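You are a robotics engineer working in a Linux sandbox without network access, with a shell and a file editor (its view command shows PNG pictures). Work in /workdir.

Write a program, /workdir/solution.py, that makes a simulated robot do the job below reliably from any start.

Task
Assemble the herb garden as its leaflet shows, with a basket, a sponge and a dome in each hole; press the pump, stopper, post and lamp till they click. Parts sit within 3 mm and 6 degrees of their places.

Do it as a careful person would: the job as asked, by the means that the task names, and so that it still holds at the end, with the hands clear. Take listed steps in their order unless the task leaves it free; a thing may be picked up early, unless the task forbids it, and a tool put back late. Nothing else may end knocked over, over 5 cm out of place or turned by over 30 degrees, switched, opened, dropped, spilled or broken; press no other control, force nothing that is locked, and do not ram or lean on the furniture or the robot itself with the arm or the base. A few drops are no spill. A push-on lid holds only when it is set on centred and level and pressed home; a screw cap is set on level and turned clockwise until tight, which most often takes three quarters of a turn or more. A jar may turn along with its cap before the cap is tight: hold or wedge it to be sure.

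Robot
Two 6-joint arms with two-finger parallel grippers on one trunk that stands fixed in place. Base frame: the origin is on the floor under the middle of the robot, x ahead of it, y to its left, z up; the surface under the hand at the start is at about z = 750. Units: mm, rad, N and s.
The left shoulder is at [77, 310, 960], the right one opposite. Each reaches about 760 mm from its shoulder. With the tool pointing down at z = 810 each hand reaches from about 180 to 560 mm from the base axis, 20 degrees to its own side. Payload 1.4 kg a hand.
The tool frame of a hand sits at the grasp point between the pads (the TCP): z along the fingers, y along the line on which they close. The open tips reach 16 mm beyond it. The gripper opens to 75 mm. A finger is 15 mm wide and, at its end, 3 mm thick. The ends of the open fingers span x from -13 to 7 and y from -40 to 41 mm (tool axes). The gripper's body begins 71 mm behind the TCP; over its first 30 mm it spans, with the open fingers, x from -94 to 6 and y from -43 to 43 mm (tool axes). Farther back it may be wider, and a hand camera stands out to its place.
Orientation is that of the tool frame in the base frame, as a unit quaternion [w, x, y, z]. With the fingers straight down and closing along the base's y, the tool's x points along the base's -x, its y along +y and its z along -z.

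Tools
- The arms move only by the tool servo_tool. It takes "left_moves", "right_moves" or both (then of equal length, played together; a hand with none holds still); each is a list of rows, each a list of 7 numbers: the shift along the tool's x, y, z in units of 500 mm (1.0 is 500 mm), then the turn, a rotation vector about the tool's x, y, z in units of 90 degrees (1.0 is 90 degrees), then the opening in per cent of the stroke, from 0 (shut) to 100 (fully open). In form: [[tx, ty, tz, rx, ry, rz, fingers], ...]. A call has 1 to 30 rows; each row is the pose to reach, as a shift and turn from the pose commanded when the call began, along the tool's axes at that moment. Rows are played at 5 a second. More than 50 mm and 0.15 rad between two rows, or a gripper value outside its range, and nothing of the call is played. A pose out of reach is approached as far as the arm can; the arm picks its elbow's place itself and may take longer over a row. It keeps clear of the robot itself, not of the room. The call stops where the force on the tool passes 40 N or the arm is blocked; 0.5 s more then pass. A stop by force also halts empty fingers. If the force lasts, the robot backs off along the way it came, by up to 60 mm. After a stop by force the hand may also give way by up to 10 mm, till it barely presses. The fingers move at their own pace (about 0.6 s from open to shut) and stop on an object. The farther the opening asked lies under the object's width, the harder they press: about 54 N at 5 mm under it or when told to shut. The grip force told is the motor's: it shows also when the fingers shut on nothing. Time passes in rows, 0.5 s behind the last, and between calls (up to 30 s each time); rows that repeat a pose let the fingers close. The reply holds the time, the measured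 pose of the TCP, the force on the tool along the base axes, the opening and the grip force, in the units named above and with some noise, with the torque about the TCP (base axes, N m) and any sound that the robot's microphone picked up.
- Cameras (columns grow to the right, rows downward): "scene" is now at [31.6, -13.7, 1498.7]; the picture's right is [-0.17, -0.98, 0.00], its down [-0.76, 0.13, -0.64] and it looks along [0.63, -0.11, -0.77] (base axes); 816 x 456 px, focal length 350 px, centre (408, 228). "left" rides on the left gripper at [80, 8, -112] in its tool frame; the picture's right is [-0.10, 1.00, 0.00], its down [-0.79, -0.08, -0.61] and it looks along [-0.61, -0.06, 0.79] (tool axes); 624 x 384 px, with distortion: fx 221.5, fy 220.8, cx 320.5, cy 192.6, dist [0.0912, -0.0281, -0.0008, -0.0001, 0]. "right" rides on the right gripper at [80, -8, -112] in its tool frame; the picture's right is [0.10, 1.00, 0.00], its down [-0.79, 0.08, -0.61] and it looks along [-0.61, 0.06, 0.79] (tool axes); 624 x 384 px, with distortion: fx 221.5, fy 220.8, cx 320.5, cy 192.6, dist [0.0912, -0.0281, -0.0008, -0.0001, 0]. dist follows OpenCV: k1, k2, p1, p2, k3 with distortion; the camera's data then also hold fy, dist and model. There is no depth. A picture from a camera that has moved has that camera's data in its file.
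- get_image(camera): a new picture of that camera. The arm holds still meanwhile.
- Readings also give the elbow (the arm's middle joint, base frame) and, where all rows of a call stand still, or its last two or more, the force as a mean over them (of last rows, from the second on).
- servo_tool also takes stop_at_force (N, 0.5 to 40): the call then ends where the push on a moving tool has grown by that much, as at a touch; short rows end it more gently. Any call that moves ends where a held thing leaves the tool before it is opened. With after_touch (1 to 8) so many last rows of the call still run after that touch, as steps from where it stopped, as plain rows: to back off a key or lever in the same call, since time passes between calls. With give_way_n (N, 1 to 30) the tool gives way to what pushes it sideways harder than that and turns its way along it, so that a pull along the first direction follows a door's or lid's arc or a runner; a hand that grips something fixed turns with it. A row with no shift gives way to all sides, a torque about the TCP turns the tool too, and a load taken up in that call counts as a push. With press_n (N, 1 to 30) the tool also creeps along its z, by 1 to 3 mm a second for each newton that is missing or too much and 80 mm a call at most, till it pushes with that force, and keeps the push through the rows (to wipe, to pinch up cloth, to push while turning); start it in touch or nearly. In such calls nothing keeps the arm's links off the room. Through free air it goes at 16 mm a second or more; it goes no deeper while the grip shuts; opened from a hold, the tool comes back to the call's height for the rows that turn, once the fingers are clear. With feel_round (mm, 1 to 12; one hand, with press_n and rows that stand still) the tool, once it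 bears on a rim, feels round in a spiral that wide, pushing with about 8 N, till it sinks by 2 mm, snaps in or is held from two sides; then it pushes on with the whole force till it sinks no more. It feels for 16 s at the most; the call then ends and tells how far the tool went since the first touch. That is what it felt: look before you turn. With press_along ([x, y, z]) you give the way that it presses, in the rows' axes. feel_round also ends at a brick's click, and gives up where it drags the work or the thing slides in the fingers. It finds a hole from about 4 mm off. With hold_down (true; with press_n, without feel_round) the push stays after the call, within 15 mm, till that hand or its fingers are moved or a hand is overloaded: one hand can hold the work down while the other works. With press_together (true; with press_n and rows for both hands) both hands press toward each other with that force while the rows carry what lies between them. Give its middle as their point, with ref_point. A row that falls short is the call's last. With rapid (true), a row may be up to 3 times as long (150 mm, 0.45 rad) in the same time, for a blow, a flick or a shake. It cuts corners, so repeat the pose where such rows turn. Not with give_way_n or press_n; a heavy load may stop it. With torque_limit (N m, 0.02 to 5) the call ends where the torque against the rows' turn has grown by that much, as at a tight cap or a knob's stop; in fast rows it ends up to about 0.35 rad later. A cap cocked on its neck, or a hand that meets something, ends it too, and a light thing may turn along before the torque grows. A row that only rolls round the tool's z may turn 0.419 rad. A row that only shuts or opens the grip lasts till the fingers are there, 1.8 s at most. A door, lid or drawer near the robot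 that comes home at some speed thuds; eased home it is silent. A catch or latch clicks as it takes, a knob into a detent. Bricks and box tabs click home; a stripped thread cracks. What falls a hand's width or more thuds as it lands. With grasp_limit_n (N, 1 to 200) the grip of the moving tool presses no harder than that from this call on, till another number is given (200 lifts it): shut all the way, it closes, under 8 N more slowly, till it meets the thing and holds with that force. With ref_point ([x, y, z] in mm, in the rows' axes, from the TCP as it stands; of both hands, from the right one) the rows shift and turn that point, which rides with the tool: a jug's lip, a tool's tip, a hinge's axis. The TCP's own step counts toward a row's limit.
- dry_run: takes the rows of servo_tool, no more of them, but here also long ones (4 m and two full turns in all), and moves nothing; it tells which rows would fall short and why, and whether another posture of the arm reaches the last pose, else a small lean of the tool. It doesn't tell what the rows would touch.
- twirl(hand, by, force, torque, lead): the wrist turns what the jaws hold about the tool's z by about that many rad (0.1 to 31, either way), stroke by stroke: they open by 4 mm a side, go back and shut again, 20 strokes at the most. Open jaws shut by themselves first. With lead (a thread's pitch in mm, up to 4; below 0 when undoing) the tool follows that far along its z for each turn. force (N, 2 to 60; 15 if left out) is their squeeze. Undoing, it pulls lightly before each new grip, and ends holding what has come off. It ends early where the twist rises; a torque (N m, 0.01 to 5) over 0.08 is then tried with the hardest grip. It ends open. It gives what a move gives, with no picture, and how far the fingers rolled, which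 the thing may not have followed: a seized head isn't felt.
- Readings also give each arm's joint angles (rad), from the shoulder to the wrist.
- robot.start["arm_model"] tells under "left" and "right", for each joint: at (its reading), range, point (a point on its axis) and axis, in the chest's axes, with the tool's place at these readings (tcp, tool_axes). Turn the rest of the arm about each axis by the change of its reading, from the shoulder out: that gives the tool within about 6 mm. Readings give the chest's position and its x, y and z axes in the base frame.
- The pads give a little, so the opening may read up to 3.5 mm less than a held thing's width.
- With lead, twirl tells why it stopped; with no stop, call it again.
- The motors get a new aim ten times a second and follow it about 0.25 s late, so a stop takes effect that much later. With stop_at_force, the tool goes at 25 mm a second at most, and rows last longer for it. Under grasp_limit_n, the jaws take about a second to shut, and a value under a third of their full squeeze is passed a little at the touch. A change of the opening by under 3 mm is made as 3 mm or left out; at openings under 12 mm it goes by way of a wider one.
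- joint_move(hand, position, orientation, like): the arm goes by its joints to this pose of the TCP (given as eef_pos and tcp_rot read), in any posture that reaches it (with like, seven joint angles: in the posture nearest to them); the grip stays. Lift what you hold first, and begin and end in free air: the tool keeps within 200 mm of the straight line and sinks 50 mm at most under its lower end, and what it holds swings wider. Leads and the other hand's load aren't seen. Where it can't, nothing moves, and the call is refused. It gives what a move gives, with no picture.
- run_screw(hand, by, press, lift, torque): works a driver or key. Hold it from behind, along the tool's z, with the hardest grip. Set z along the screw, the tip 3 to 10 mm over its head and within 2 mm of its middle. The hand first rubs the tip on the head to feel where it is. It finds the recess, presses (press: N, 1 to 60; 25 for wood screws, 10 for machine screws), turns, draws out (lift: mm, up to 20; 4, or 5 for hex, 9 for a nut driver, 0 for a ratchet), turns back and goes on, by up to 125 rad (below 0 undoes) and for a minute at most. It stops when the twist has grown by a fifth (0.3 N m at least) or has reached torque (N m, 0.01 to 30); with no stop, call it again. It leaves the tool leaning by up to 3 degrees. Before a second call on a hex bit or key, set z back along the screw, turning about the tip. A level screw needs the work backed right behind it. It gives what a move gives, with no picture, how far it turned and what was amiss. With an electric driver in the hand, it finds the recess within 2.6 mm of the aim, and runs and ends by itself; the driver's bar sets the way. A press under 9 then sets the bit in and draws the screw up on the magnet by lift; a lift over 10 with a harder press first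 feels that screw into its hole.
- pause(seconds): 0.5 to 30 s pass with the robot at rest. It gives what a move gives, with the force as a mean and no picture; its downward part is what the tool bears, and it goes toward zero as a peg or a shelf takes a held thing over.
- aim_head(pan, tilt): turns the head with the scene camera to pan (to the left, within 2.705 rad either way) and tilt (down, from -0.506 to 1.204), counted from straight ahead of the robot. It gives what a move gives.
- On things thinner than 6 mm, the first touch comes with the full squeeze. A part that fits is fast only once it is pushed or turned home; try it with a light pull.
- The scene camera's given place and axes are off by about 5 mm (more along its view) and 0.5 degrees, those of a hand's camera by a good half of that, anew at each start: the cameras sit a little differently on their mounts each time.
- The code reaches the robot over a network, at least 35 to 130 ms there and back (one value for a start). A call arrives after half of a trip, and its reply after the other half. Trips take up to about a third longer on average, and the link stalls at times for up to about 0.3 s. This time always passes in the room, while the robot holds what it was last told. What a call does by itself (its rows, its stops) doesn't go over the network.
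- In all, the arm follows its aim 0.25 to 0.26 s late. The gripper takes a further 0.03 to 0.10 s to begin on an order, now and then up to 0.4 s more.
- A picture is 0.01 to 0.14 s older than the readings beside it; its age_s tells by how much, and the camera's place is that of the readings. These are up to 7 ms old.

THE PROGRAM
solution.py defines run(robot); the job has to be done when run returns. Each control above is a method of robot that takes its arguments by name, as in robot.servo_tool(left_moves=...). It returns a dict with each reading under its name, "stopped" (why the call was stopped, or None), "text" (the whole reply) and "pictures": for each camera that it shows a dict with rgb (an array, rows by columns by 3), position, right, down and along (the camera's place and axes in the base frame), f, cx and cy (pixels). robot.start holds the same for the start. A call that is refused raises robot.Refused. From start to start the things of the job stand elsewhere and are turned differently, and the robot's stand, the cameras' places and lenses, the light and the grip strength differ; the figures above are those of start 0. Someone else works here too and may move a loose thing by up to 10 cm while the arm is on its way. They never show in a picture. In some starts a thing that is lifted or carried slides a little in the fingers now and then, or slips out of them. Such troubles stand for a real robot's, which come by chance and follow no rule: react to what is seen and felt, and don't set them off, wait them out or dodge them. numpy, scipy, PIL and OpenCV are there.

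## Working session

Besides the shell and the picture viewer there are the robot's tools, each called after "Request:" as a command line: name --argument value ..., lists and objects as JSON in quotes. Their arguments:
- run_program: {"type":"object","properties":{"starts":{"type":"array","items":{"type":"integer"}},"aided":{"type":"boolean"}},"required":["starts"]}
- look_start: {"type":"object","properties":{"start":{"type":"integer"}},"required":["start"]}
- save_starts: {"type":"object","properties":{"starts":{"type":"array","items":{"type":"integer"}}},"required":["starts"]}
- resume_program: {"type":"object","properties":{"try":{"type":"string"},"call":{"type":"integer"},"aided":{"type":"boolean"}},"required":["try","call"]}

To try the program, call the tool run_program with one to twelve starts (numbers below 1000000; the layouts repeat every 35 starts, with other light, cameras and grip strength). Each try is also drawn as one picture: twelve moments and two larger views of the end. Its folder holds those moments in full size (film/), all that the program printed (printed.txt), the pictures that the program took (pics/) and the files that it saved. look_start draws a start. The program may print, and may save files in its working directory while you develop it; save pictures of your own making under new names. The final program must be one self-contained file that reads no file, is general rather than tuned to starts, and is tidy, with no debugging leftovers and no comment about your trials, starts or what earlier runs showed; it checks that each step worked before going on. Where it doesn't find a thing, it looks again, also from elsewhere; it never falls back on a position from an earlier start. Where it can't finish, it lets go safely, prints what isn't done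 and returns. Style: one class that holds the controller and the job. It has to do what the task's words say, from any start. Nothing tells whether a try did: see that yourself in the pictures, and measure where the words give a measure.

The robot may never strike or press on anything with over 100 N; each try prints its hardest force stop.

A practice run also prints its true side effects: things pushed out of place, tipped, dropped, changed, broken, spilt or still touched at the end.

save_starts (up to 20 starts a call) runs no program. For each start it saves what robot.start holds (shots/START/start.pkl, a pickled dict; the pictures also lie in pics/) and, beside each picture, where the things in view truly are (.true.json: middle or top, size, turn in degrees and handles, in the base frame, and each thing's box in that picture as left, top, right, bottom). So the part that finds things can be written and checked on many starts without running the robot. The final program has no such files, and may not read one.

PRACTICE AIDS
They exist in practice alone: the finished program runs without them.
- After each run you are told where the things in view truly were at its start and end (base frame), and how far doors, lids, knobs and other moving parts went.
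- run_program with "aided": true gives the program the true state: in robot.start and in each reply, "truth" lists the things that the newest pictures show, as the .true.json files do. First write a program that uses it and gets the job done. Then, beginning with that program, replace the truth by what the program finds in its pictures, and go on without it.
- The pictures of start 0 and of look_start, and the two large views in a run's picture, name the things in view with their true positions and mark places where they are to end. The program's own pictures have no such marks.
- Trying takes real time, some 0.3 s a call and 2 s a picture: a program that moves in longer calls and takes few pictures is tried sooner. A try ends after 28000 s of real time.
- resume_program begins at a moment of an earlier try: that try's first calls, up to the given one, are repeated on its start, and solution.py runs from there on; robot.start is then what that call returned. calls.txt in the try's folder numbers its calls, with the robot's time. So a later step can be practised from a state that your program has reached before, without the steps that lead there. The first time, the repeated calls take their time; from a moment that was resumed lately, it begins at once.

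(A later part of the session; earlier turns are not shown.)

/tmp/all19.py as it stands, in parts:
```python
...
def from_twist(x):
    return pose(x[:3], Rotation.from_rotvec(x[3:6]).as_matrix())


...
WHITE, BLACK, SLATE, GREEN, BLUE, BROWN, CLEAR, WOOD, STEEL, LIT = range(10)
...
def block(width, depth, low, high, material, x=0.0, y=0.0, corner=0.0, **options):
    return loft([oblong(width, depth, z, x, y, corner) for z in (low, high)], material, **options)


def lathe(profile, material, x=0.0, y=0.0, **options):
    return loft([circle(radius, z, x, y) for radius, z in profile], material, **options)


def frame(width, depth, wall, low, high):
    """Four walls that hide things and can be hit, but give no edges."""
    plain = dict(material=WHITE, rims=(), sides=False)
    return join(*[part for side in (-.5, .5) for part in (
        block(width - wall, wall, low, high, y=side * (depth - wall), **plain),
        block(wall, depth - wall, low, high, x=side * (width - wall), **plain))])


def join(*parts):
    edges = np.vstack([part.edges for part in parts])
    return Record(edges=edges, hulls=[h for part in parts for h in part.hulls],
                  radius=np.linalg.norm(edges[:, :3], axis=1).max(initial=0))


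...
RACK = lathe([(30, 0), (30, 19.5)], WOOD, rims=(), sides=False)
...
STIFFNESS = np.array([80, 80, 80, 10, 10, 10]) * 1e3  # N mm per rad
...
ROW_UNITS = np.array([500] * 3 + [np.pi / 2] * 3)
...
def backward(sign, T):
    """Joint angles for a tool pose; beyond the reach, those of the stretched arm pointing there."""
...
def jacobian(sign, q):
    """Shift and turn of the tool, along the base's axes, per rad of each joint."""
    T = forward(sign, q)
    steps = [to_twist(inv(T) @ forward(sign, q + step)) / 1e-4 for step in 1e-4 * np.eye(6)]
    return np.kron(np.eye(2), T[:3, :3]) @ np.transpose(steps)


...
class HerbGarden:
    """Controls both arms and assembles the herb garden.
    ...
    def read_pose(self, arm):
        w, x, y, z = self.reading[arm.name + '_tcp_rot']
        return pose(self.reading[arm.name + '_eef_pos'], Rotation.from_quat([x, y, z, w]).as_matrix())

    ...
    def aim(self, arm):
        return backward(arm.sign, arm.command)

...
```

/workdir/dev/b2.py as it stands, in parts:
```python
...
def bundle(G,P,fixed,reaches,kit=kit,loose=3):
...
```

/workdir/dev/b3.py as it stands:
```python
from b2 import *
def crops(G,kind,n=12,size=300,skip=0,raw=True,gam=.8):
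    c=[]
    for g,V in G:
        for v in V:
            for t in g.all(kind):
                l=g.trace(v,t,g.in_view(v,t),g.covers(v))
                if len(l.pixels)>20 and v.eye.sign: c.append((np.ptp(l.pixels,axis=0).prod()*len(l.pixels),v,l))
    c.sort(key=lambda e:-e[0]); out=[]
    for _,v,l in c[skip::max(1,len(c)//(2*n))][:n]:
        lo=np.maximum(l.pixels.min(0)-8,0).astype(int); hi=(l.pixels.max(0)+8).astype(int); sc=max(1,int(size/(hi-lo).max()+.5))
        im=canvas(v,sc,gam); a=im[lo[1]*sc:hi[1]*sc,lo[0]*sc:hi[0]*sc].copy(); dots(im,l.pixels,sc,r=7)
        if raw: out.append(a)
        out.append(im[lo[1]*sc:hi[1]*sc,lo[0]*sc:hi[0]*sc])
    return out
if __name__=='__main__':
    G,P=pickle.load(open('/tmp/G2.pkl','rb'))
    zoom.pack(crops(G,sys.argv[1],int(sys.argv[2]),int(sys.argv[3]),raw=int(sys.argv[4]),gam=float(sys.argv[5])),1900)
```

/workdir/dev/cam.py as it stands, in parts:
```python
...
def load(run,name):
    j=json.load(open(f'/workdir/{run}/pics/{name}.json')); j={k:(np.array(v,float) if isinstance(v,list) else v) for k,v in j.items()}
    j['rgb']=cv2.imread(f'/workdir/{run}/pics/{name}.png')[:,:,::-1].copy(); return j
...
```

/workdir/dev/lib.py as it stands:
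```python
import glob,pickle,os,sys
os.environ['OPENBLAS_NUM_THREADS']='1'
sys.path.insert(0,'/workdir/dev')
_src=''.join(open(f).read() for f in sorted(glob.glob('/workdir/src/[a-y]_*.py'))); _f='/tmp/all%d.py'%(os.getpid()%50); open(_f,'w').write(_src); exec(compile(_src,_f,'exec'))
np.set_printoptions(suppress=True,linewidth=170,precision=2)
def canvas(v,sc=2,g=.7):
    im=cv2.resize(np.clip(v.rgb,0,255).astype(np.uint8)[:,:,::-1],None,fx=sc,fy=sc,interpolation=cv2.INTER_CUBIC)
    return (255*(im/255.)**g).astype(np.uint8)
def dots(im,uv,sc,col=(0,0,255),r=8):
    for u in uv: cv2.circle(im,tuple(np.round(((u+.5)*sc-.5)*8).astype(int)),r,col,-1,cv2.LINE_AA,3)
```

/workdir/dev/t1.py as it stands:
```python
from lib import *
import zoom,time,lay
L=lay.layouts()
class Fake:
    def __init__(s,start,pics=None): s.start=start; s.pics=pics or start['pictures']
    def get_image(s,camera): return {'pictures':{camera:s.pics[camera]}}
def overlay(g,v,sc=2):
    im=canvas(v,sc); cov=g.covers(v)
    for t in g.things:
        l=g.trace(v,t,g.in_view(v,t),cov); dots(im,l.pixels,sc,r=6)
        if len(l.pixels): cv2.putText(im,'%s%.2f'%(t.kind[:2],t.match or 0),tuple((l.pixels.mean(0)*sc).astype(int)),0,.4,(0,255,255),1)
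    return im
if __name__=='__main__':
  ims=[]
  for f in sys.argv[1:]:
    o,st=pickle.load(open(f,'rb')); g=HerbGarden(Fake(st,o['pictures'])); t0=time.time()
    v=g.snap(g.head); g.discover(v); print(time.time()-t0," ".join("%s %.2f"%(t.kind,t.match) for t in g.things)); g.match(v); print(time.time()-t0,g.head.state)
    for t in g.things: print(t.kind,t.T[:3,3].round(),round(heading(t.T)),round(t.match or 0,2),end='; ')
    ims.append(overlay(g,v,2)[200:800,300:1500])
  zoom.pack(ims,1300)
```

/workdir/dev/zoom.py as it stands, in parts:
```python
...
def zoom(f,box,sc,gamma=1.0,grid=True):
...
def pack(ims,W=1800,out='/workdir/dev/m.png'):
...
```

View /workdir/dev/m.png

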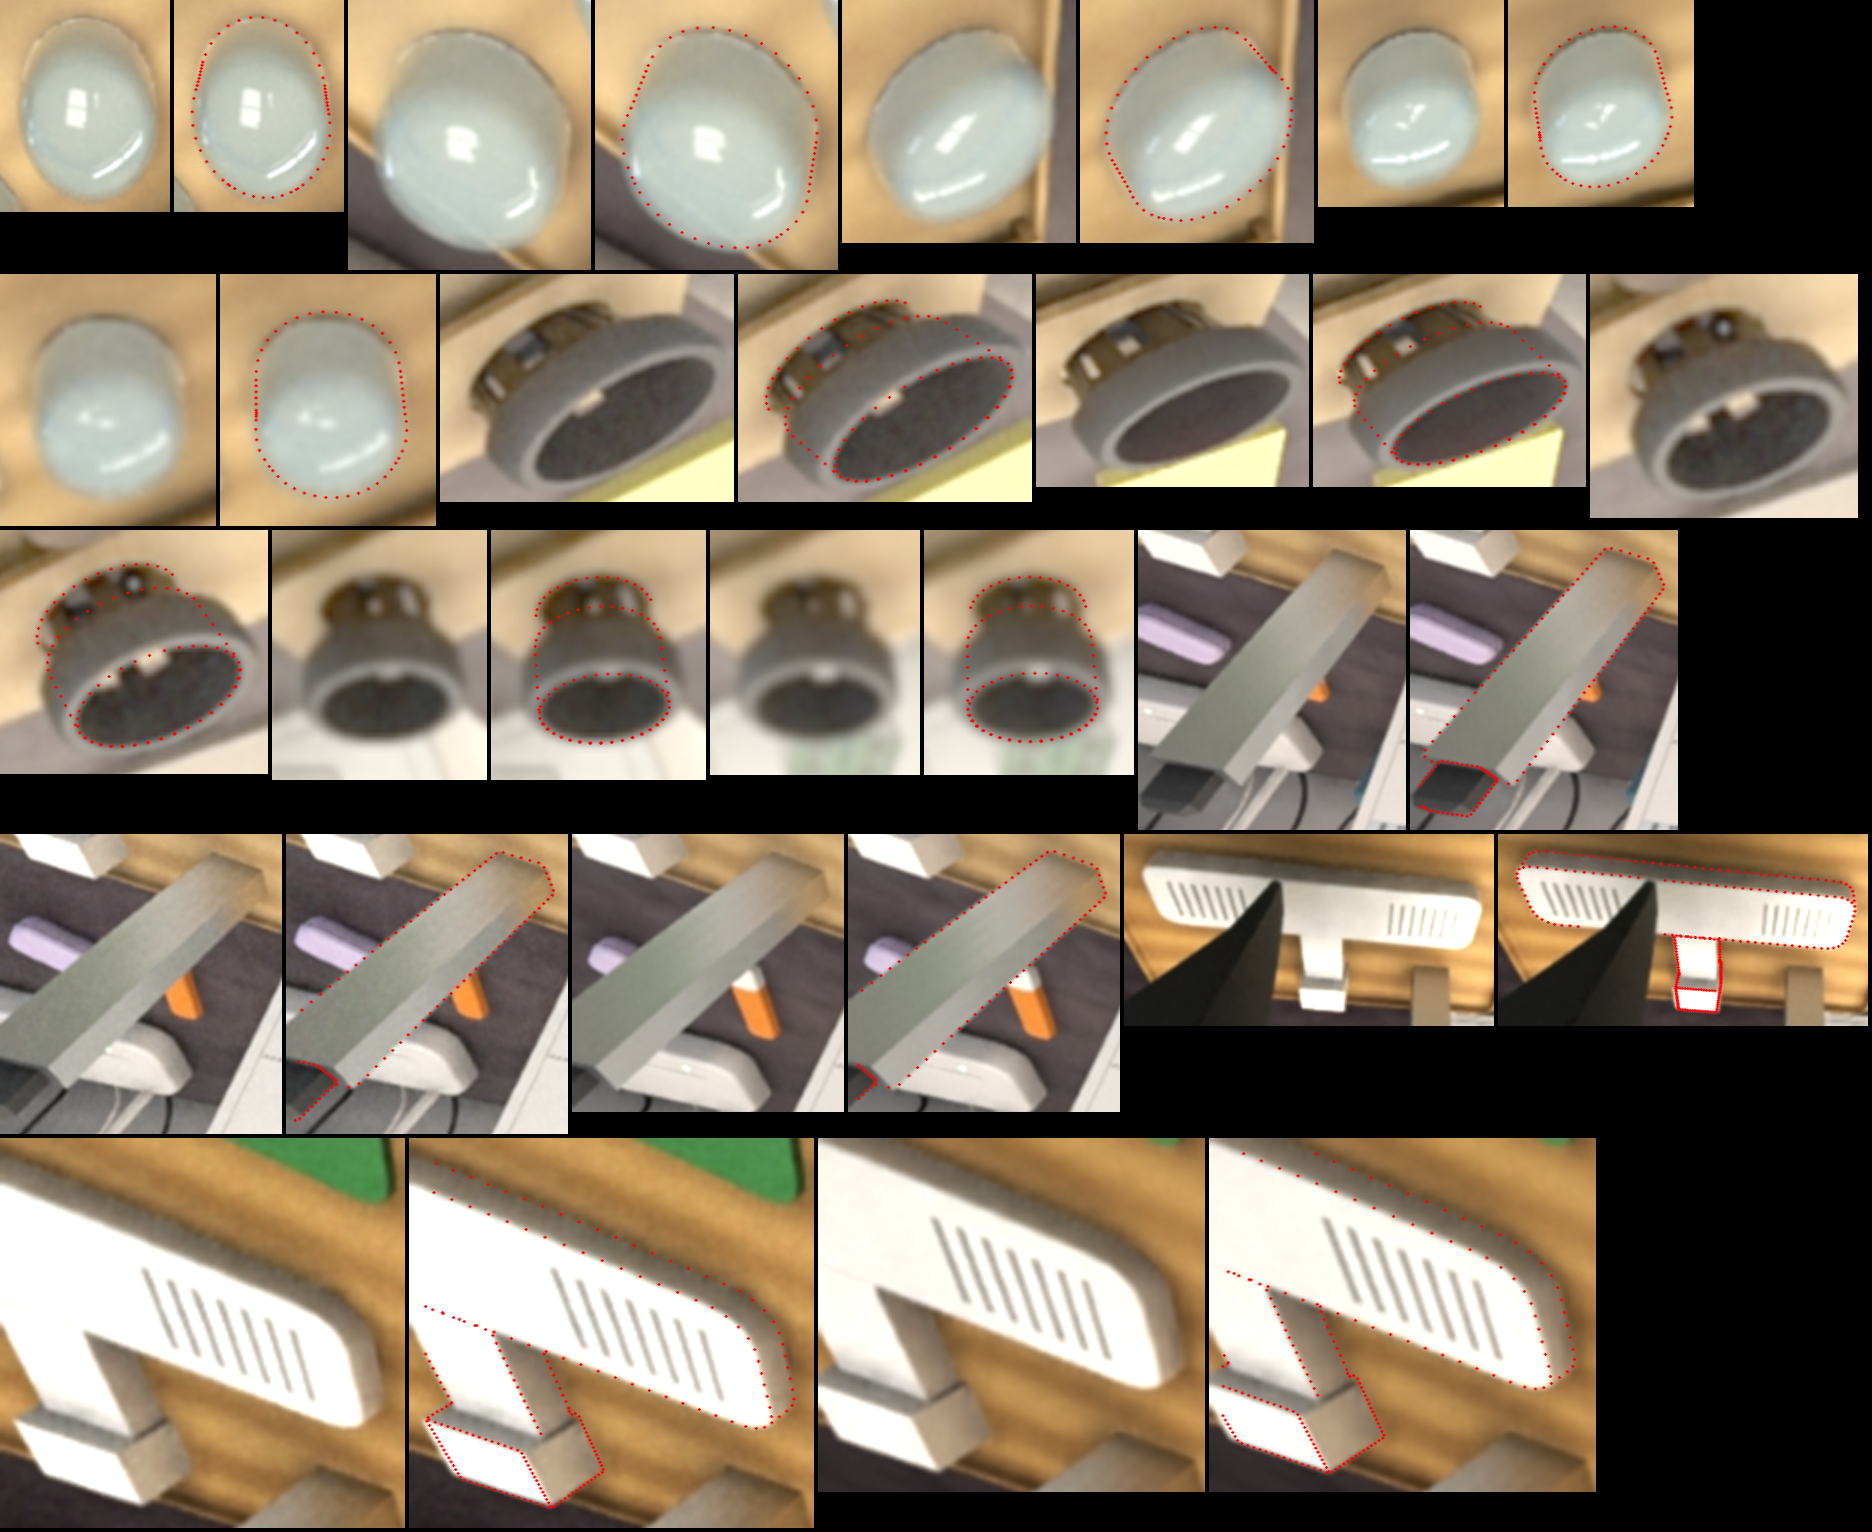

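```bash
cd /workdir/dev; cat > b5.py <<'EOF'
from b3 import *
P=dict(trw=280,trd=320,trz=30,
 tw=240,td=135,th=75,tc=14,tiw=232,tid=127,bw=36,by1=97.5,bh=75,pw=15,ph=97,py=82.5,sw=50,sd=40,sh=11,siw=44,sid=34,sy=0,sx=0,sz0=4,
 uw=41.5,ud=31.5,uh=30,
 dw=230,dd=125,dh=4,dc=10,hx=66,hy=29,hr=17,fy=-42,fr=10,
 sr=13,sz=8,st=20,ssr=9.4,
 br=20,bz=37,bt=48,bi=16,b0=14,rk=19,
 gr=13.7,gt=55,g0=12,gd=3.7,
 o0=24,o1=24,oz1=23,oh=36,
 qw=24,qh=160,qp=15,qt=182,
 lw=200,ld=48,lh=16,ly=-83,lc=12,aw=28,ah=16,cw=28,ch=26)
def kit(p):
    p=Record(**p); K={}
    K['tray']=join(block(p.trw,p.trd,p.trz-.5,p.trz,WOOD,corner=11,sides=False,solid=False,step=10))
    top=dict(rims=(1,),crease=True,sides=False)
    K['tank']=join(block(p.tw,p.td,0,p.th,LIT,corner=p.tc,solid=False,step=5,**top),
            block(p.tiw,p.tid,4,p.th,LIT,corner=p.tc-4,hole=True,step=5,**top),
            frame(p.tw,p.td,(p.td-p.tid)/2,0,p.th), block(232,127,0,4,WHITE,rims=(),sides=False),
            block(p.bw,p.by1-62,0,p.bh,LIT,0,(p.by1+62)/2,**top), block(p.pw,p.pw,p.bh,p.ph,BLACK,0,p.py,step=2),
            block(p.sw,p.sd,p.sz0,p.sh,GREEN,p.sx,p.sy,solid=False), block(p.siw,p.sid,p.sz0,p.sh,GREEN,p.sx,p.sy,hole=True), frame(p.sw,p.sd,3,4,p.sh))
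    e=K['tank'].edges; K['tank'].edges=e[~((np.abs(e[:,0])<19)&(e[:,1]>61)&(e[:,1]<69)&(e[:,2]>60)&~((e[:,1]<65)&(e[:,10]+e[:,7]<-.5)&(e[:,1]>62.5)))]
    K['pump']=join(block(p.uw,p.ud,0,p.uh,SLATE,crease=True,step=2),lathe([(4,30),(4,42)],BLACK,rims=(),sides=False))
    K['deck']=join(block(p.dw,p.dd,0,p.dh,GREEN,corner=p.dc,sides=False,step=6),
            *[lathe([(p.hr,0),(p.hr,p.dh)],GREEN,a*p.hx,b*p.hy,hole=True,rims=(1,)) for a in(-1,1) for b in(-1,1)],
            lathe([(p.fr,0),(p.fr,p.dh)],GREEN,0,p.fy,hole=True,rims=(1,)),block(12,34,4,27,GREEN,y=5,rims=(),sides=False))
    K['stopper']=join(lathe([(p.sr,p.sz),(p.sr,p.st)],BLUE,crease=True),lathe([(p.ssr,0),(p.ssr,p.sz)],BLUE,rims=(0,)))
    col=join(lathe([(p.br,p.bz),(p.br,p.bt)],BLACK),lathe([(p.bi,36),(p.bi,p.bt)],LIT,hole=True,rims=(1,),crease=True))
    K['basket']=join(RACK,col,lathe([(p.b0,p.rk),(15.5,p.bz)],BLACK,rims=(0,),sides=False))
    K['sponge']=join(RACK,lathe([(p.g0,p.rk),(p.gr,p.gt)],BROWN,crease=True),lathe([(p.gd,50),(p.gd,p.gt)],LIT,hole=True,rims=(1,),crease=True))
    K['dome']=join(lathe([(p.o0,0)]+[(p.o1*np.cos(a),p.oz1+(p.oh-p.oz1)*np.sin(a)) for a in np.radians([0,20,40,60,80])],CLEAR))
    K['post']=join(block(p.qw,p.qw,0,p.qh,STEEL,step=5),block(p.qp,p.qp,p.qh,p.qt,BLACK,step=2))
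    K['lamp']=join(block(p.lw,p.ld,0,p.lh,LIT,y=p.ly,corner=p.lc,step=5,**top),block(p.aw,45,0,p.ah,LIT,y=-36.5,**top),block(p.cw,p.cw,0,p.ch,LIT,step=2,**top))
    e=K['lamp'].edges; K['lamp'].edges=e[~((np.abs(e[:,0])<13.5)&(np.abs(e[:,1]+59)<3))]
    return K
if __name__=='__main__':
    G,_=pickle.load(open('/tmp/G2.pkl','rb'))
    for g,V in G:
        for v in V:
            if v.eye.sign: v.centre=v.centre-(-.17,-1.32); v.focal=v.focal/(1-.68/300)
    B=bundle(G,P,('dw','br','bz','ssr'),(4,4,3,3,2,2,2),kit)
    pickle.dump((G,P),open('/tmp/G3.pkl','wb'))
    zoom.pack(crops(G,'tank',4,620,raw=0,gam=1.3)+crops(G,'dome',6,230,raw=0)+crops(G,'basket',6,250,gam=.5,raw=0),1900)
EOF
time python3 b5.py
```

```text
4 [-0.12 -0.75 -0.2 ] {'tray': '0.38/0.86', 'tank': '0.45/0.82', 'deck': '0.25/0.94', 'lamp': '0.31/0.92', 'post': '0.47/0.78', 'stopper': '0.38/0.87', 'dome': '0.64/0.70', 'basket': '0.63/0.67', 'sponge': '0.46/0.79', 'pump': '0.30/0.87'}
4 [-0.08 -0.19 -0.27] {'tray': '0.38/0.86', 'tank': '0.44/0.84', 'deck': '0.24/0.95', 'lamp': '0.32/0.92', 'post': '0.48/0.78', 'stopper': '0.37/0.87', 'dome': '0.63/0.71', 'basket': '0.61/0.67', 'sponge': '0.42/0.82', 'pump': '0.28/0.88'}
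3 [-0.06  0.01  0.15] {'tray': '0.33/0.83', 'tank': '0.39/0.79', 'deck': '0.21/0.94', 'lamp': '0.29/0.88', 'post': '0.39/0.76', 'stopper': '0.31/0.85', 'dome': '0.55/0.63', 'basket': '0.47/0.65', 'sponge': '0.35/0.81', 'pump': '0.20/0.93'}
3 [0.03 0.12 0.21] {'tray': '0.33/0.83', 'tank': '0.38/0.79', 'deck': '0.21/0.94', 'lamp': '0.29/0.88', 'post': '0.39/0.76', 'stopper': '0.31/0.85', 'dome': '0.54/0.63', 'basket': '0.49/0.64', 'sponge': '0.36/0.80', 'pump': '0.20/0.93'}
2 [-0.06  0.03  0.13] {'tray': '0.27/0.77', 'tank': '0.32/0.70', 'deck': '0.18/0.90', 'lamp': '0.25/0.80', 'post': '0.29/0.70', 'stopper': '0.25/0.78', 'dome': '0.43/0.51', 'basket': '0.35/0.58', 'sponge': '0.29/0.73', 'pump': '0.17/0.91'}
2 [-0.01 -0.    0.01] {'tray': '0.27/0.77', 'tank': '0.31/0.70', 'deck': '0.18/0.90', 'lamp': '0.24/0.81', 'post': '0.29/0.70', 'stopper': '0.25/0.79', 'dome': '0.43/0.52', 'basket': '0.35/0.59', 'sponge': '0.29/0.73', 'pump': '0.17/0.91'}
2 [0.01 0.01 0.02] {'tray': '0.27/0.77', 'tank': '0.31/0.70', 'deck': '0.18/0.90', 'lamp': '0.22/0.82', 'post': '0.29/0.70', 'stopper': '0.25/0.79', 'dome': '0.43/0.52', 'basket': '0.35/0.59', 'sponge': '0.29/0.73', 'pump': '0.17/0.91'}
trw 279.5(-0.5±0.4) trd 320.4(+0.4±0.5) trz 30.7(+0.7±0.2) tw 239.5(-0.5±0.4) td 135.1(+0.1±0.3) th 74.8(-0.2±0.2) tc 13.8(-0.2±0.4) tiw 230.6(-1.4±0.4) tid 125.7(-1.3±0.3) bw 35.4(-0.6±0.3) by1 97.4(-0.1±0.3) bh 74.3(-0.7±0.2) pw 14.9(-0.1±0.2) ph 95.3(-1.7±0.3) py 83.3(+0.8±0.3) sw 49.7(-0.3±0.4) sd 39.8(-0.2±0.3) sh 12.5(+1.5±0.3) siw 42.8(-1.2±0.5) sid 33.5(-0.5±0.4) sy 0.0(+0.0±0.1) sx 0.1(+0.1±0.2) sz0 6.7(+2.7±0.3) uw 41.1(-0.4±0.2) ud 30.9(-0.6±0.1) uh 29.7(-0.3±0.2) dd 125.7(+0.7±0.3) dh 4.7(+0.7±0.2) dc 10.1(+0.1±0.6) hx 66.0(-0.0±0.1) hy 29.1(+0.1±0.1) hr 17.1(+0.1±0.1) fy -42.0(+0.0±0.4)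 fr 9.7(-0.3±0.2) sr 12.7(-0.3±0.1) sz 7.7(-0.3±0.4) st 19.3(-0.7±0.3) bt 48.9(+0.9±0.1) bi 15.4(-0.6±0.1) b0 14.0(+0.0±3.0) rk 18.7(-0.3±2.6) gr 13.6(-0.1±0.1) gt 55.4(+0.4±0.2) g0 11.9(-0.1±0.2) gd 3.6(-0.1±0.0) o0 23.5(-0.5±0.1) o1 22.9(-1.1±0.1) oz1 26.4(+3.4±0.5) oh 36.9(+0.9±0.5) qw 24.1(+0.1±0.1) qh 159.4(-0.6±0.4) qp 15.0(-0.0±0.2) qt 179.6(-2.4±0.7) lw 198.6(-1.4±0.4) ld 47.5(-0.5±0.2) lh 16.9(+0.9±0.3) ly -84.6(-1.6±0.4) lc 12.1(+0.1±0.7) aw 28.1(+0.1±0.3) ah 16.6(+0.6±0.2) cw 31.8(+3.8±0.3) ch 28.2(+2.2±0.3)
real	0m32.791s
user	0m31.761s
sys	0m1.044s
```

View /workdir/dev/m.png

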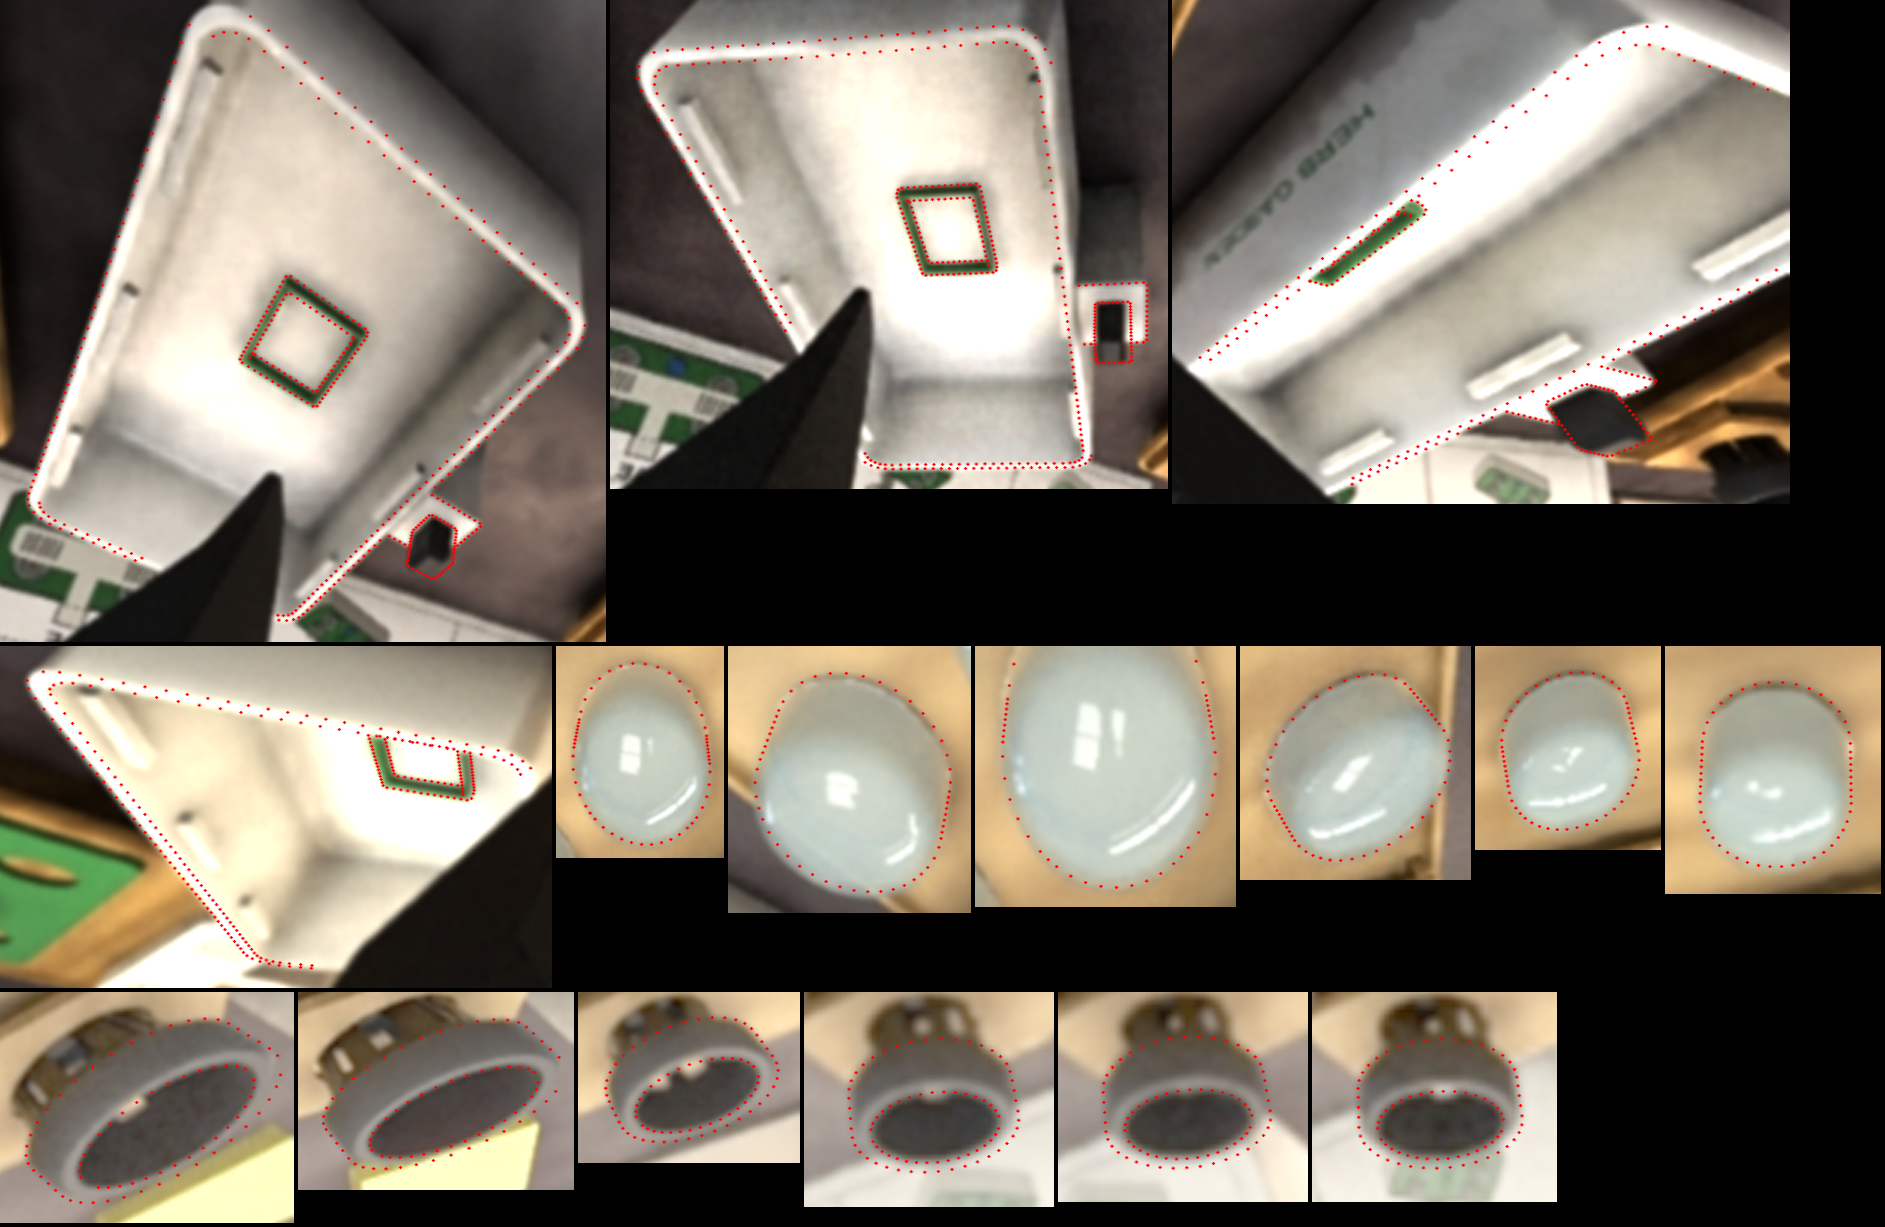

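```bash
cd /workdir/dev; cat > b6.py <<'EOF'
from b5 import *
import b5
G,P=pickle.load(open('/tmp/G3.pkl','rb')); P.update(brt=18,brm=20,bzm=41,rk=20.5,cw=32,ch=28)
def kit2(p):
    K=b5.kit(p); p=Record(**p)
    col=join(lathe([(p.br,p.bz),(p.brm,p.bzm),(p.brt,p.bt)],BLACK),lathe([(p.bi,36),(p.bi,p.bt)],LIT,hole=True,rims=(1,),crease=True))
    K['basket']=join(RACK,col,lathe([(p.b0,p.rk),(15.5,p.bz)],BLACK,rims=(0,),sides=False)); return K
fixed=[k for k in P if k not in 'br bz brm bzm brt bt bi b0 cw ch ly lw ld lh aw ah'.split()]
B=bundle(G,P,fixed,(3,3,2,2,2),kit2)
zoom.pack(crops(G,'basket',8,400,gam=.5,raw=1)+crops(G,'lamp',3,600,gam=1.3,raw=0),1900)
EOF
python3 b6.py | tail -2
```

```text
2 [0.   0.02 0.03] {'tray': '0.27/0.77', 'tank': '0.31/0.70', 'deck': '0.17/0.90', 'lamp': '0.20/0.84', 'post': '0.29/0.70', 'stopper': '0.25/0.79', 'dome': '0.43/0.52', 'basket': '0.29/0.73', 'sponge': '0.29/0.72', 'pump': '0.17/0.91'}
br 19.4(-0.6±0.1) bz 36.6(-0.4±0.3) bt 49.3(+0.3±0.1) bi 15.4(-0.0±0.1) b0 14.9(+0.9±0.2) lw 198.4(-0.1±0.3) ld 47.5(+0.0±0.2) lh 17.0(+0.1±0.2) ly -85.0(-0.4±0.4) aw 28.1(+0.0±0.3) ah 16.7(+0.1±0.2) cw 32.1(+0.1±0.3) ch 28.2(+0.2±0.2) brt 15.4(-2.6±0.1) brm 19.9(-0.1±0.1) bzm 42.3(+1.3±0.4)
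```

View /workdir/dev/m.png

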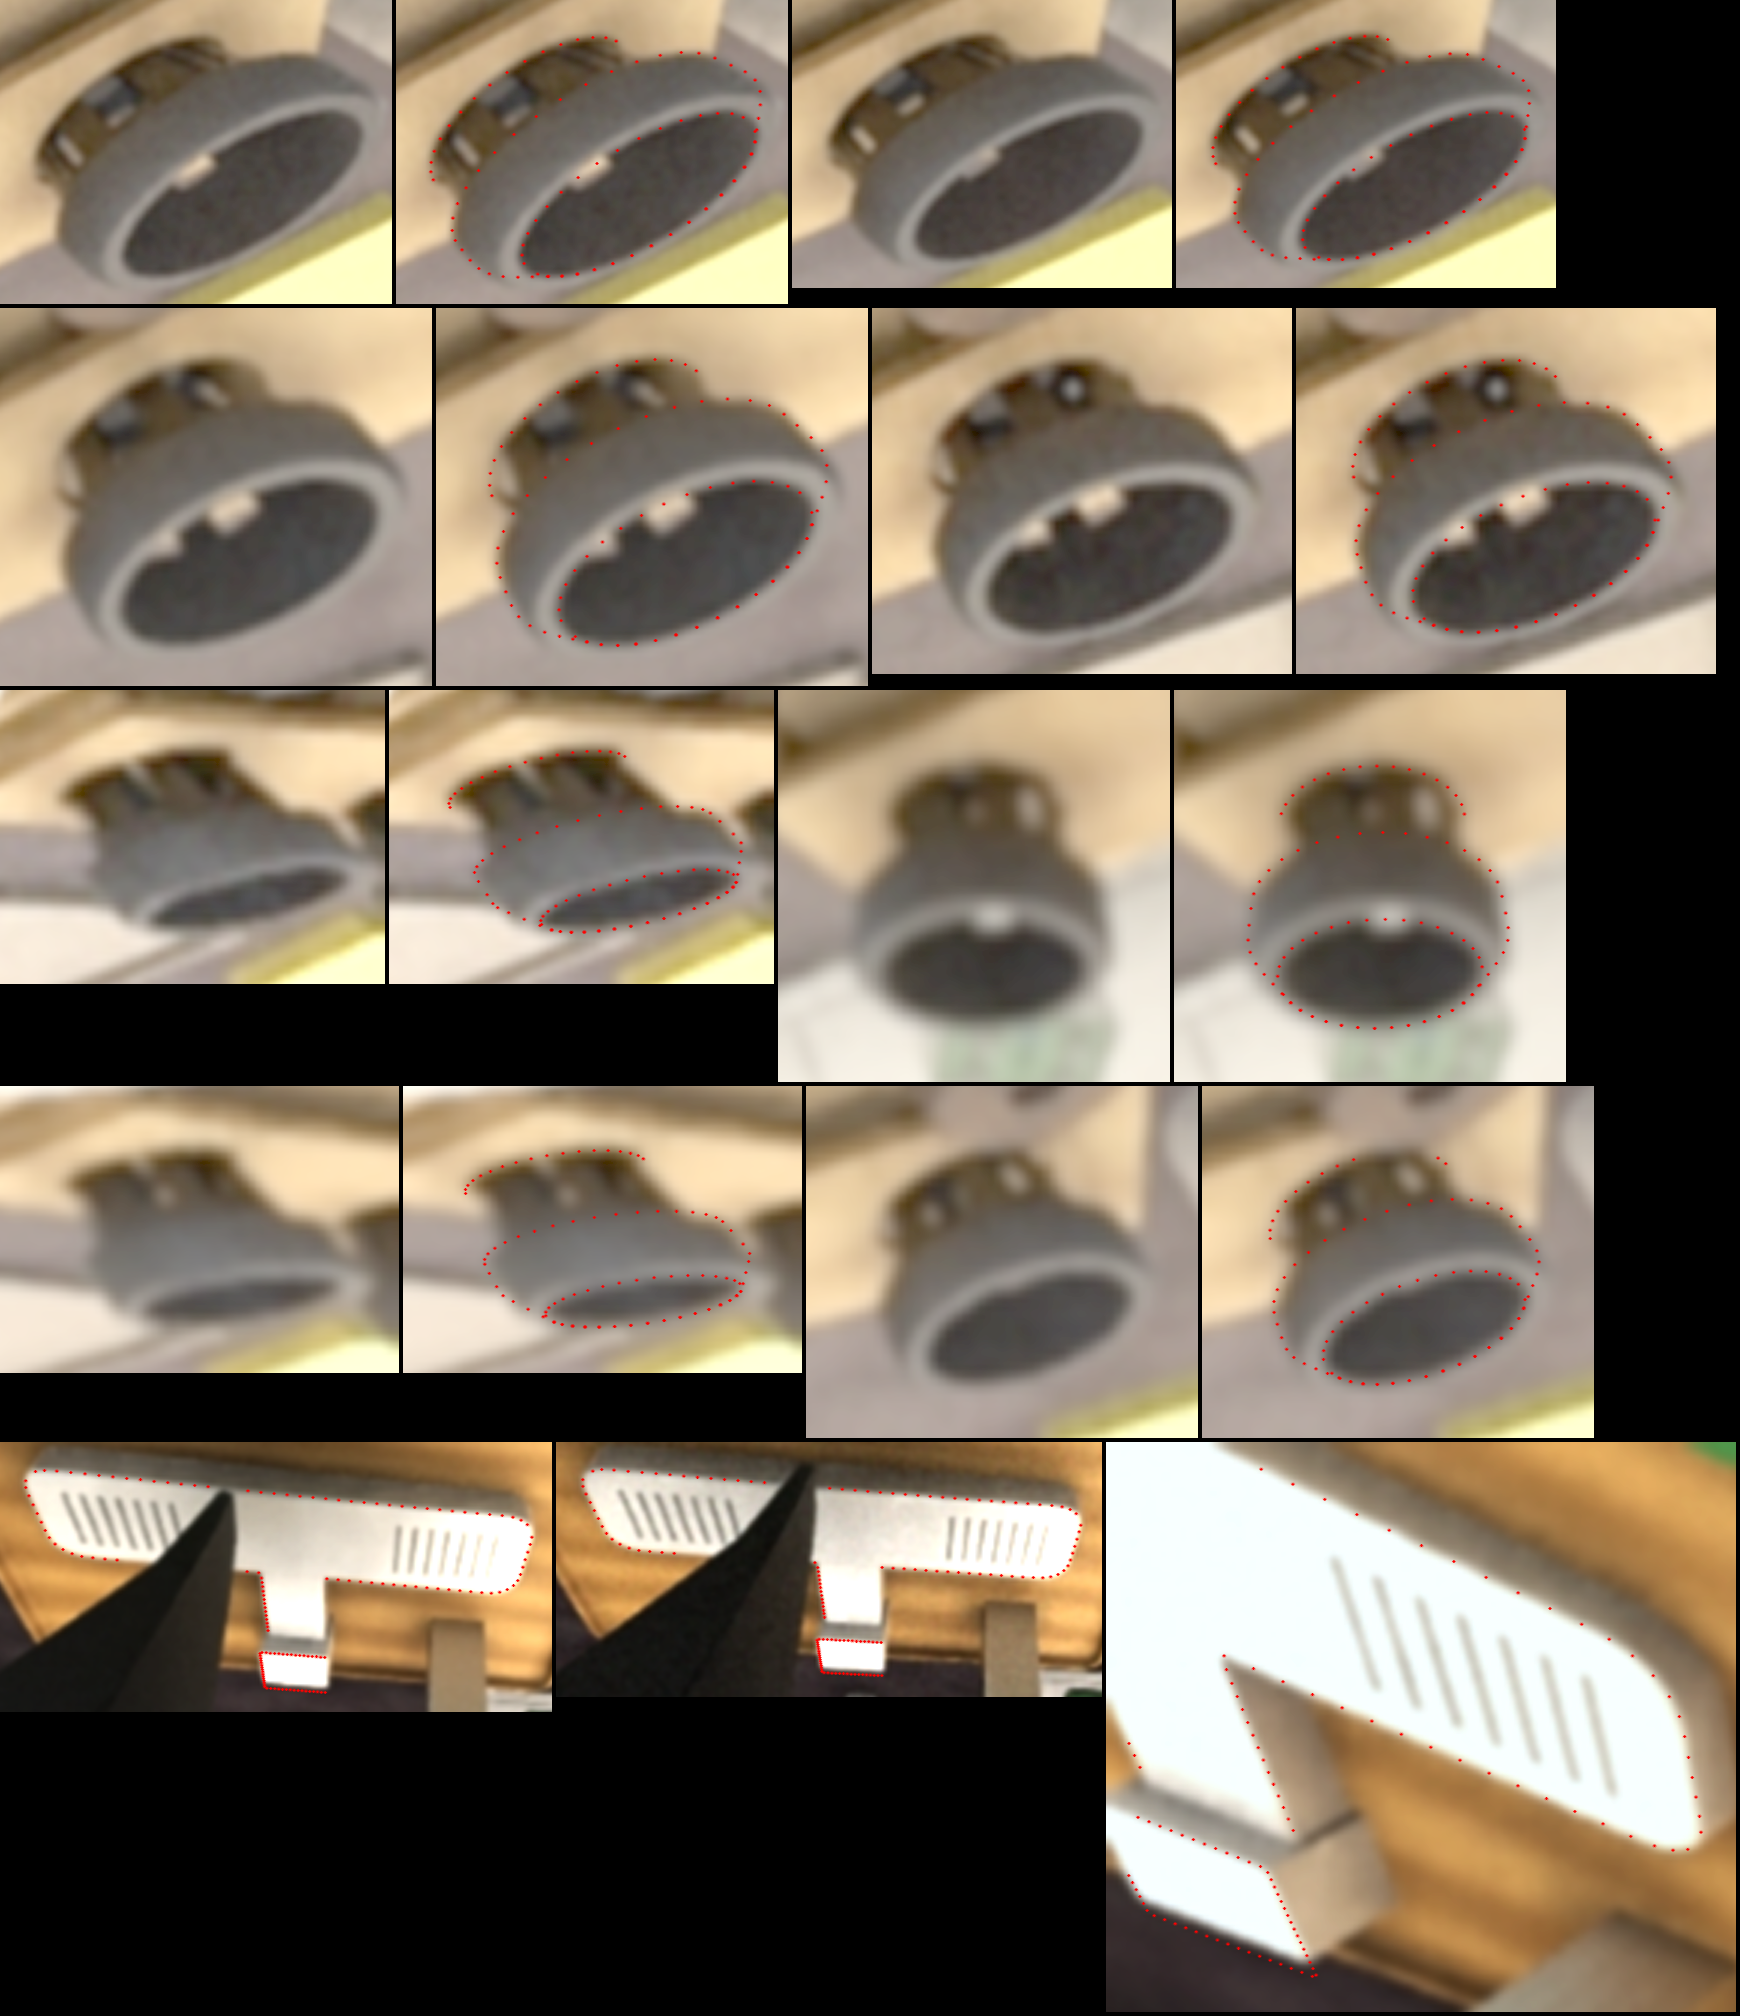

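```bash
cd /workdir/dev; cat > b6.py <<'EOF'
from b5 import *
import b5
G,P=pickle.load(open('/tmp/G3.pkl','rb')); P.update(brt=18,brm=20,bzm=42,rk=20.5,cw=30,cd=28,cy=0,ch=27,ly=-82.5,br=19.5,bz=36.5,bt=48.5)
def kit2(p):
    K=b5.kit(p); p=Record(**p); top=dict(rims=(1,),crease=True,sides=False)
    col=join(lathe([(p.br,p.bz),(p.brm,p.bzm)],BLACK,solid=False),lathe([(p.brm,p.bzm),(p.brt,p.bt)],LIT,**top),lathe([(p.bi,36),(p.bi,p.bt)],LIT,hole=True,rims=(1,),crease=True))
    K['lamp']=join(block(p.lw,p.ld,0,p.lh,LIT,y=p.ly,corner=p.lc,step=5,**top),block(p.aw,45,0,p.ah,LIT,y=-36.5,**top),block(p.cw,p.cd,0,p.ch,LIT,y=p.cy,step=2,**top))
    e=K['lamp'].edges; K['lamp'].edges=e[~((np.abs(e[:,0])<13.5)&(np.abs(e[:,1]+59)<3))]
    K['basket']=join(RACK,col,lathe([(p.b0,p.rk),(15.5,p.bz)],BLACK,rims=(0,),sides=False)); return K
fixed=[k for k in P if k not in 'br bz brm bzm brt bt bi b0 cw cd cy ch lw ld lh aw ah'.split()]
B=bundle(G,P,fixed,(4,3,3,2,2,2),kit2)
EOF
python3 b6.py | tail -2; python3 - <<'EOF'
import json,glob
seen=set()
for f in glob.glob('/workdir/shots/*/pics/*.true.json'):
    d=json.load(open(f)); d=d if isinstance(d,list) else d.get('things',d)
    for t in d:
        k=(t['name'],tuple(t.get('size',())))
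        if k[0] not in seen: seen.add(k[0]); print(t)
EOF
```

```text
2 [-0.   -0.    0.01] {'tray': '0.27/0.77', 'tank': '0.31/0.70', 'deck': '0.17/0.90', 'lamp': '0.19/0.89', 'post': '0.29/0.70', 'stopper': '0.25/0.79', 'dome': '0.43/0.52', 'basket': '0.32/0.68', 'sponge': '0.29/0.72', 'pump': '0.17/0.90'}
br 19.4(-0.1±0.1) bz 36.5(+0.0±0.2) bt 49.2(+0.7±0.1) bi 15.4(-0.0±0.1) b0 15.0(+1.0±0.2) lw 198.4(-0.2±0.3) ld 47.5(+0.0±0.2) lh 16.9(-0.1±0.2) aw 28.2(+0.1±0.3) ah 17.0(+0.4±0.2) cw 32.5(+2.5±0.3) ch 28.4(+1.4±0.2) brt 19.3(+1.3±0.1) brm 20.0(+0.0±0.1) bzm 45.1(+3.1±0.6) cd 27.3(-0.7±0.3) cy -0.2(-0.2±0.3)
{'name': 'garden tank', 'centre': [509.0, -51.0, 798.0], 'size': [240.0, 165.0, 97.0], 'yaw': -90.0, 'tilt': 0, 'foot_top_z': [750.0, 847.0], 'box': [322, 236, 413, 322]}
{'name': 'planting deck', 'centre': [398.0, -345.0, 787.0], 'size': [230.0, 125.0, 27.0], 'yaw': -90.0, 'tilt': 0, 'foot_top_z': [774.0, 801.0], 'box': [458, 268, 573, 331]}
{'name': 'net basket', 'centre': [600.0, 371.0, 798.0], 'size': [40.0, 40.0, 48.0], 'yaw': -90.0, 'tilt': 0, 'foot_top_z': [774.0, 822.0], 'box': [177, 261, 198, 281]}
{'name': 'seed sponge', 'centre': [528.0, 371.0, 802.0], 'size': [27.0, 27.0, 55.0], 'yaw': -90.0, 'tilt': 0, 'foot_top_z': [774.0, 829.0], 'box': [172, 288, 192, 307]}
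{'name': 'sprouting dome', 'centre': [452.0, 373.0, 792.0], 'size': [48.0, 48.0, 36.0], 'yaw': -90.0, 'tilt': 0, 'foot_top_z': [774.0, 809.0], 'box': [164, 321, 195, 349]}
{'name': 'water pump', 'centre': [370.0, 195.0, 795.0], 'size': [42.0, 32.0, 42.0], 'yaw': -90.0, 'tilt': 0, 'foot_top_z': [774.0, 816.0], 'box': [253, 342, 279, 367]}
{'name': 'filler stopper', 'centre': [370.0, 305.0, 784.0], 'size': [26.0, 26.0, 20.0], 'yaw': -90.0, 'tilt': 0, 'foot_top_z': [774.0, 794.0], 'box': [201, 359, 217, 375]}
```

```bash
cd /workdir/dev; cat > w1.py <<'EOF'
from t1 import *
X=[];Y=[]
for run in ('010_start1','010_start3','010_start12','010_start23','010_start7','010_start27'):
    start,log=pickle.load(open(f'/workdir/runs/{run}/log.pkl','rb')); g=HerbGarden(Fake(start))
    for n,k,o in log:
        if n!='servo_tool': continue
        g.reading=o
        for a in g.arms:
            if a.name+'_moves' in k:
                a.command=a.command@from_twist(np.array(k[a.name+'_moves'][-1][:6])*ROW_UNITS)
                q=backward(a.sign,g.read_pose(a)); d=g.aim(a)-q
                W=np.r_[o[a.name+'_force'],1000*np.array(o[a.name+'_moment'])]; tau=jacobian(a.sign,q).T@W
                print(run,a.name[0],(d*1000).round(1),(-tau/STIFFNESS*1000).round(1)); X.append(d);Y.append(-tau)
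print(o['text'])
EOF
python3 w1.py | tail -32
```

```text
010_start3 l [ -4.9 -13.5   6.2   8.2   4.6  10.1] [ -4.1   6.   25.5 145.4  17.6   5.1]
010_start3 r [ 1.9  4.7 -7.  -1.1  0.4 -0.8] [  0.5  -3.7  -4.9 -24.6  -5.2  -0.4]
010_start3 r [-1.9 -3.1 -4.2  0.1 -0.1 -3.6] [-0.1  1.9  7.1 39.8  1.1 -3.3]
010_start12 l [-10.2   6.2  -8.3   4.6  -3.1   5.9] [ -0.7 -12.6 -24.  -87.7  -2.3   3.3]
010_start12 r [ -7.2 -13.2   6.1  11.2  -1.9  -7.2] [-3.9  1.6 11.  76.6 16.2 -0.1]
010_start12 l [-1.1 -6.2  0.6 -2.5  0.5 -0.1] [  0.4  -5.   -6.9 -21.2  -0.3   1.1]
010_start12 l [-1.8 -3.  -2.5 -2.7 -1.2 -4.1] [  3.2  -8.7 -10.3 -47.7 -10.    7.8]
010_start12 l [ -2.3 -12.1   9.    5.5  -4.2  -3.9] [ -6.    9.6  28.4 142.9  15.5   1.4]
010_start12 r [ 0.6 -0.3 -4.   3.2 -0.9  2.6] [  0.7  -6.8 -11.5 -42.3  -2.4  -0.3]
010_start12 r [-2.3 -2.6 -2.4  3.3 -0.5 -0.8] [  0.9   0.4  -3.3 -23.4  -0.7  -4.1]
010_start23 l [ -3.3  10.3 -15.4   9.5   1.   10.1] [ -7.3  -4.8 -14.5 -66.   33.6  -6.4]
010_start23 r [-4.6 -4.   8.6  2.  -4.9 -4.6] [ -4.5   0.2   3.8  31.6  21.5 -15.1]
010_start23 l [-2.4 -2.8  0.8  0.7 -1.2  1.6] [  0.7  -0.6  -3.5 -24.   -5.7  -1.6]
010_start23 l [-1.1 -2.2 -1.2 -1.6 -0.5 -4. ] [ 1.7 -1.6  2.6 25.  -5.6  1. ]
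010_start23 l [ -3.2 -12.  -11.2   9.8   3.1  -4.5] [ -1.   -3.    9.9 101.2   4.9  -2.7]
010_start23 r [-2.  -1.9 -0.1  0.4 -0.8 -0.1] [-1.6  4.6  4.6 -1.2  8.6 -0.6]
010_start23 r [-4.9 -4.4  1.3 -0.6 -0.4  0.6] [ -4.8  -4.4 -12.8 -51.5  26.2  -6.4]
010_start7 l [-5.9 -5.2 -1.3 10.2 -4.7 -5.9] [-3.2 -2.7  3.2 48.4 11.1 -8.5]
010_start7 r [ -6.6 -14.    8.4   3.8  -4.1  -8.3] [ -8.6   1.7   7.2  43.1  45.2 -15.1]
010_start7 l [ 0.6 -0.7  1.6 -1.9 -1.8 -3.7] [ 1.3  1.1  2.7 11.7 -8.  -0.6]
010_start7 l [-0.7 -2.1 -0.4 -0.4 -1.  -3.1] [ 1.9  8.8 18.9 92.3 -7.2  5.5]
010_start7 l [ -1.5 -13.8  -6.4   2.6   6.3   7.5] [-2.1 -4.6 -5.9 -1.7  7.9  3.8]
010_start7 r [ 0.3 -3.5 -1.2  2.9 -1.  -4.2] [-0.6  5.5 14.3 80.6  3.7 -2.1]
010_start7 r [-2.1 -1.1 -2.1  1.3  0.4 -1.3] [  5.    2.7   8.2  39.9 -23.7   4.3]
010_start27 l [-6.   4.8 -4.9  2.9 -0.3  2.9] [ -2.3   1.    5.5  28.9   8.8 -10.8]
010_start27 r [-2.1  7.9 -2.2  4.  -2.4 -2.1] [ -1.9  -0.5   0.4  11.8   8.5 -12.6]
010_start27 l [-0.2  1.5 -2.2  2.   0.2  1.7] [  2.    3.6   2.6 -11.6 -11.9   6.1]
010_start27 l [-2.3  1.8 -6.  -1.3  0.9 -0.6] [  0.7  -1.5  -4.7 -26.1   1.4   0.5]
010_start27 l [-0.6 -4.  -3.5  3.7 -4.7 -1.7] [ -2.5  -6.3 -15.  -59.2   9.8 -15.1]
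010_start27 r [-0.  -6.5 -1.6  2.8  0.5 -0.7] [-1.6 -0.4  3.4 31.6 11.5 -3.1]
010_start27 r [-3.4 -0.6 -1.5  0.1 -1.4  0.8] [-3.4  3.4 12.8 63.8 11.6  8.3]
taken
```

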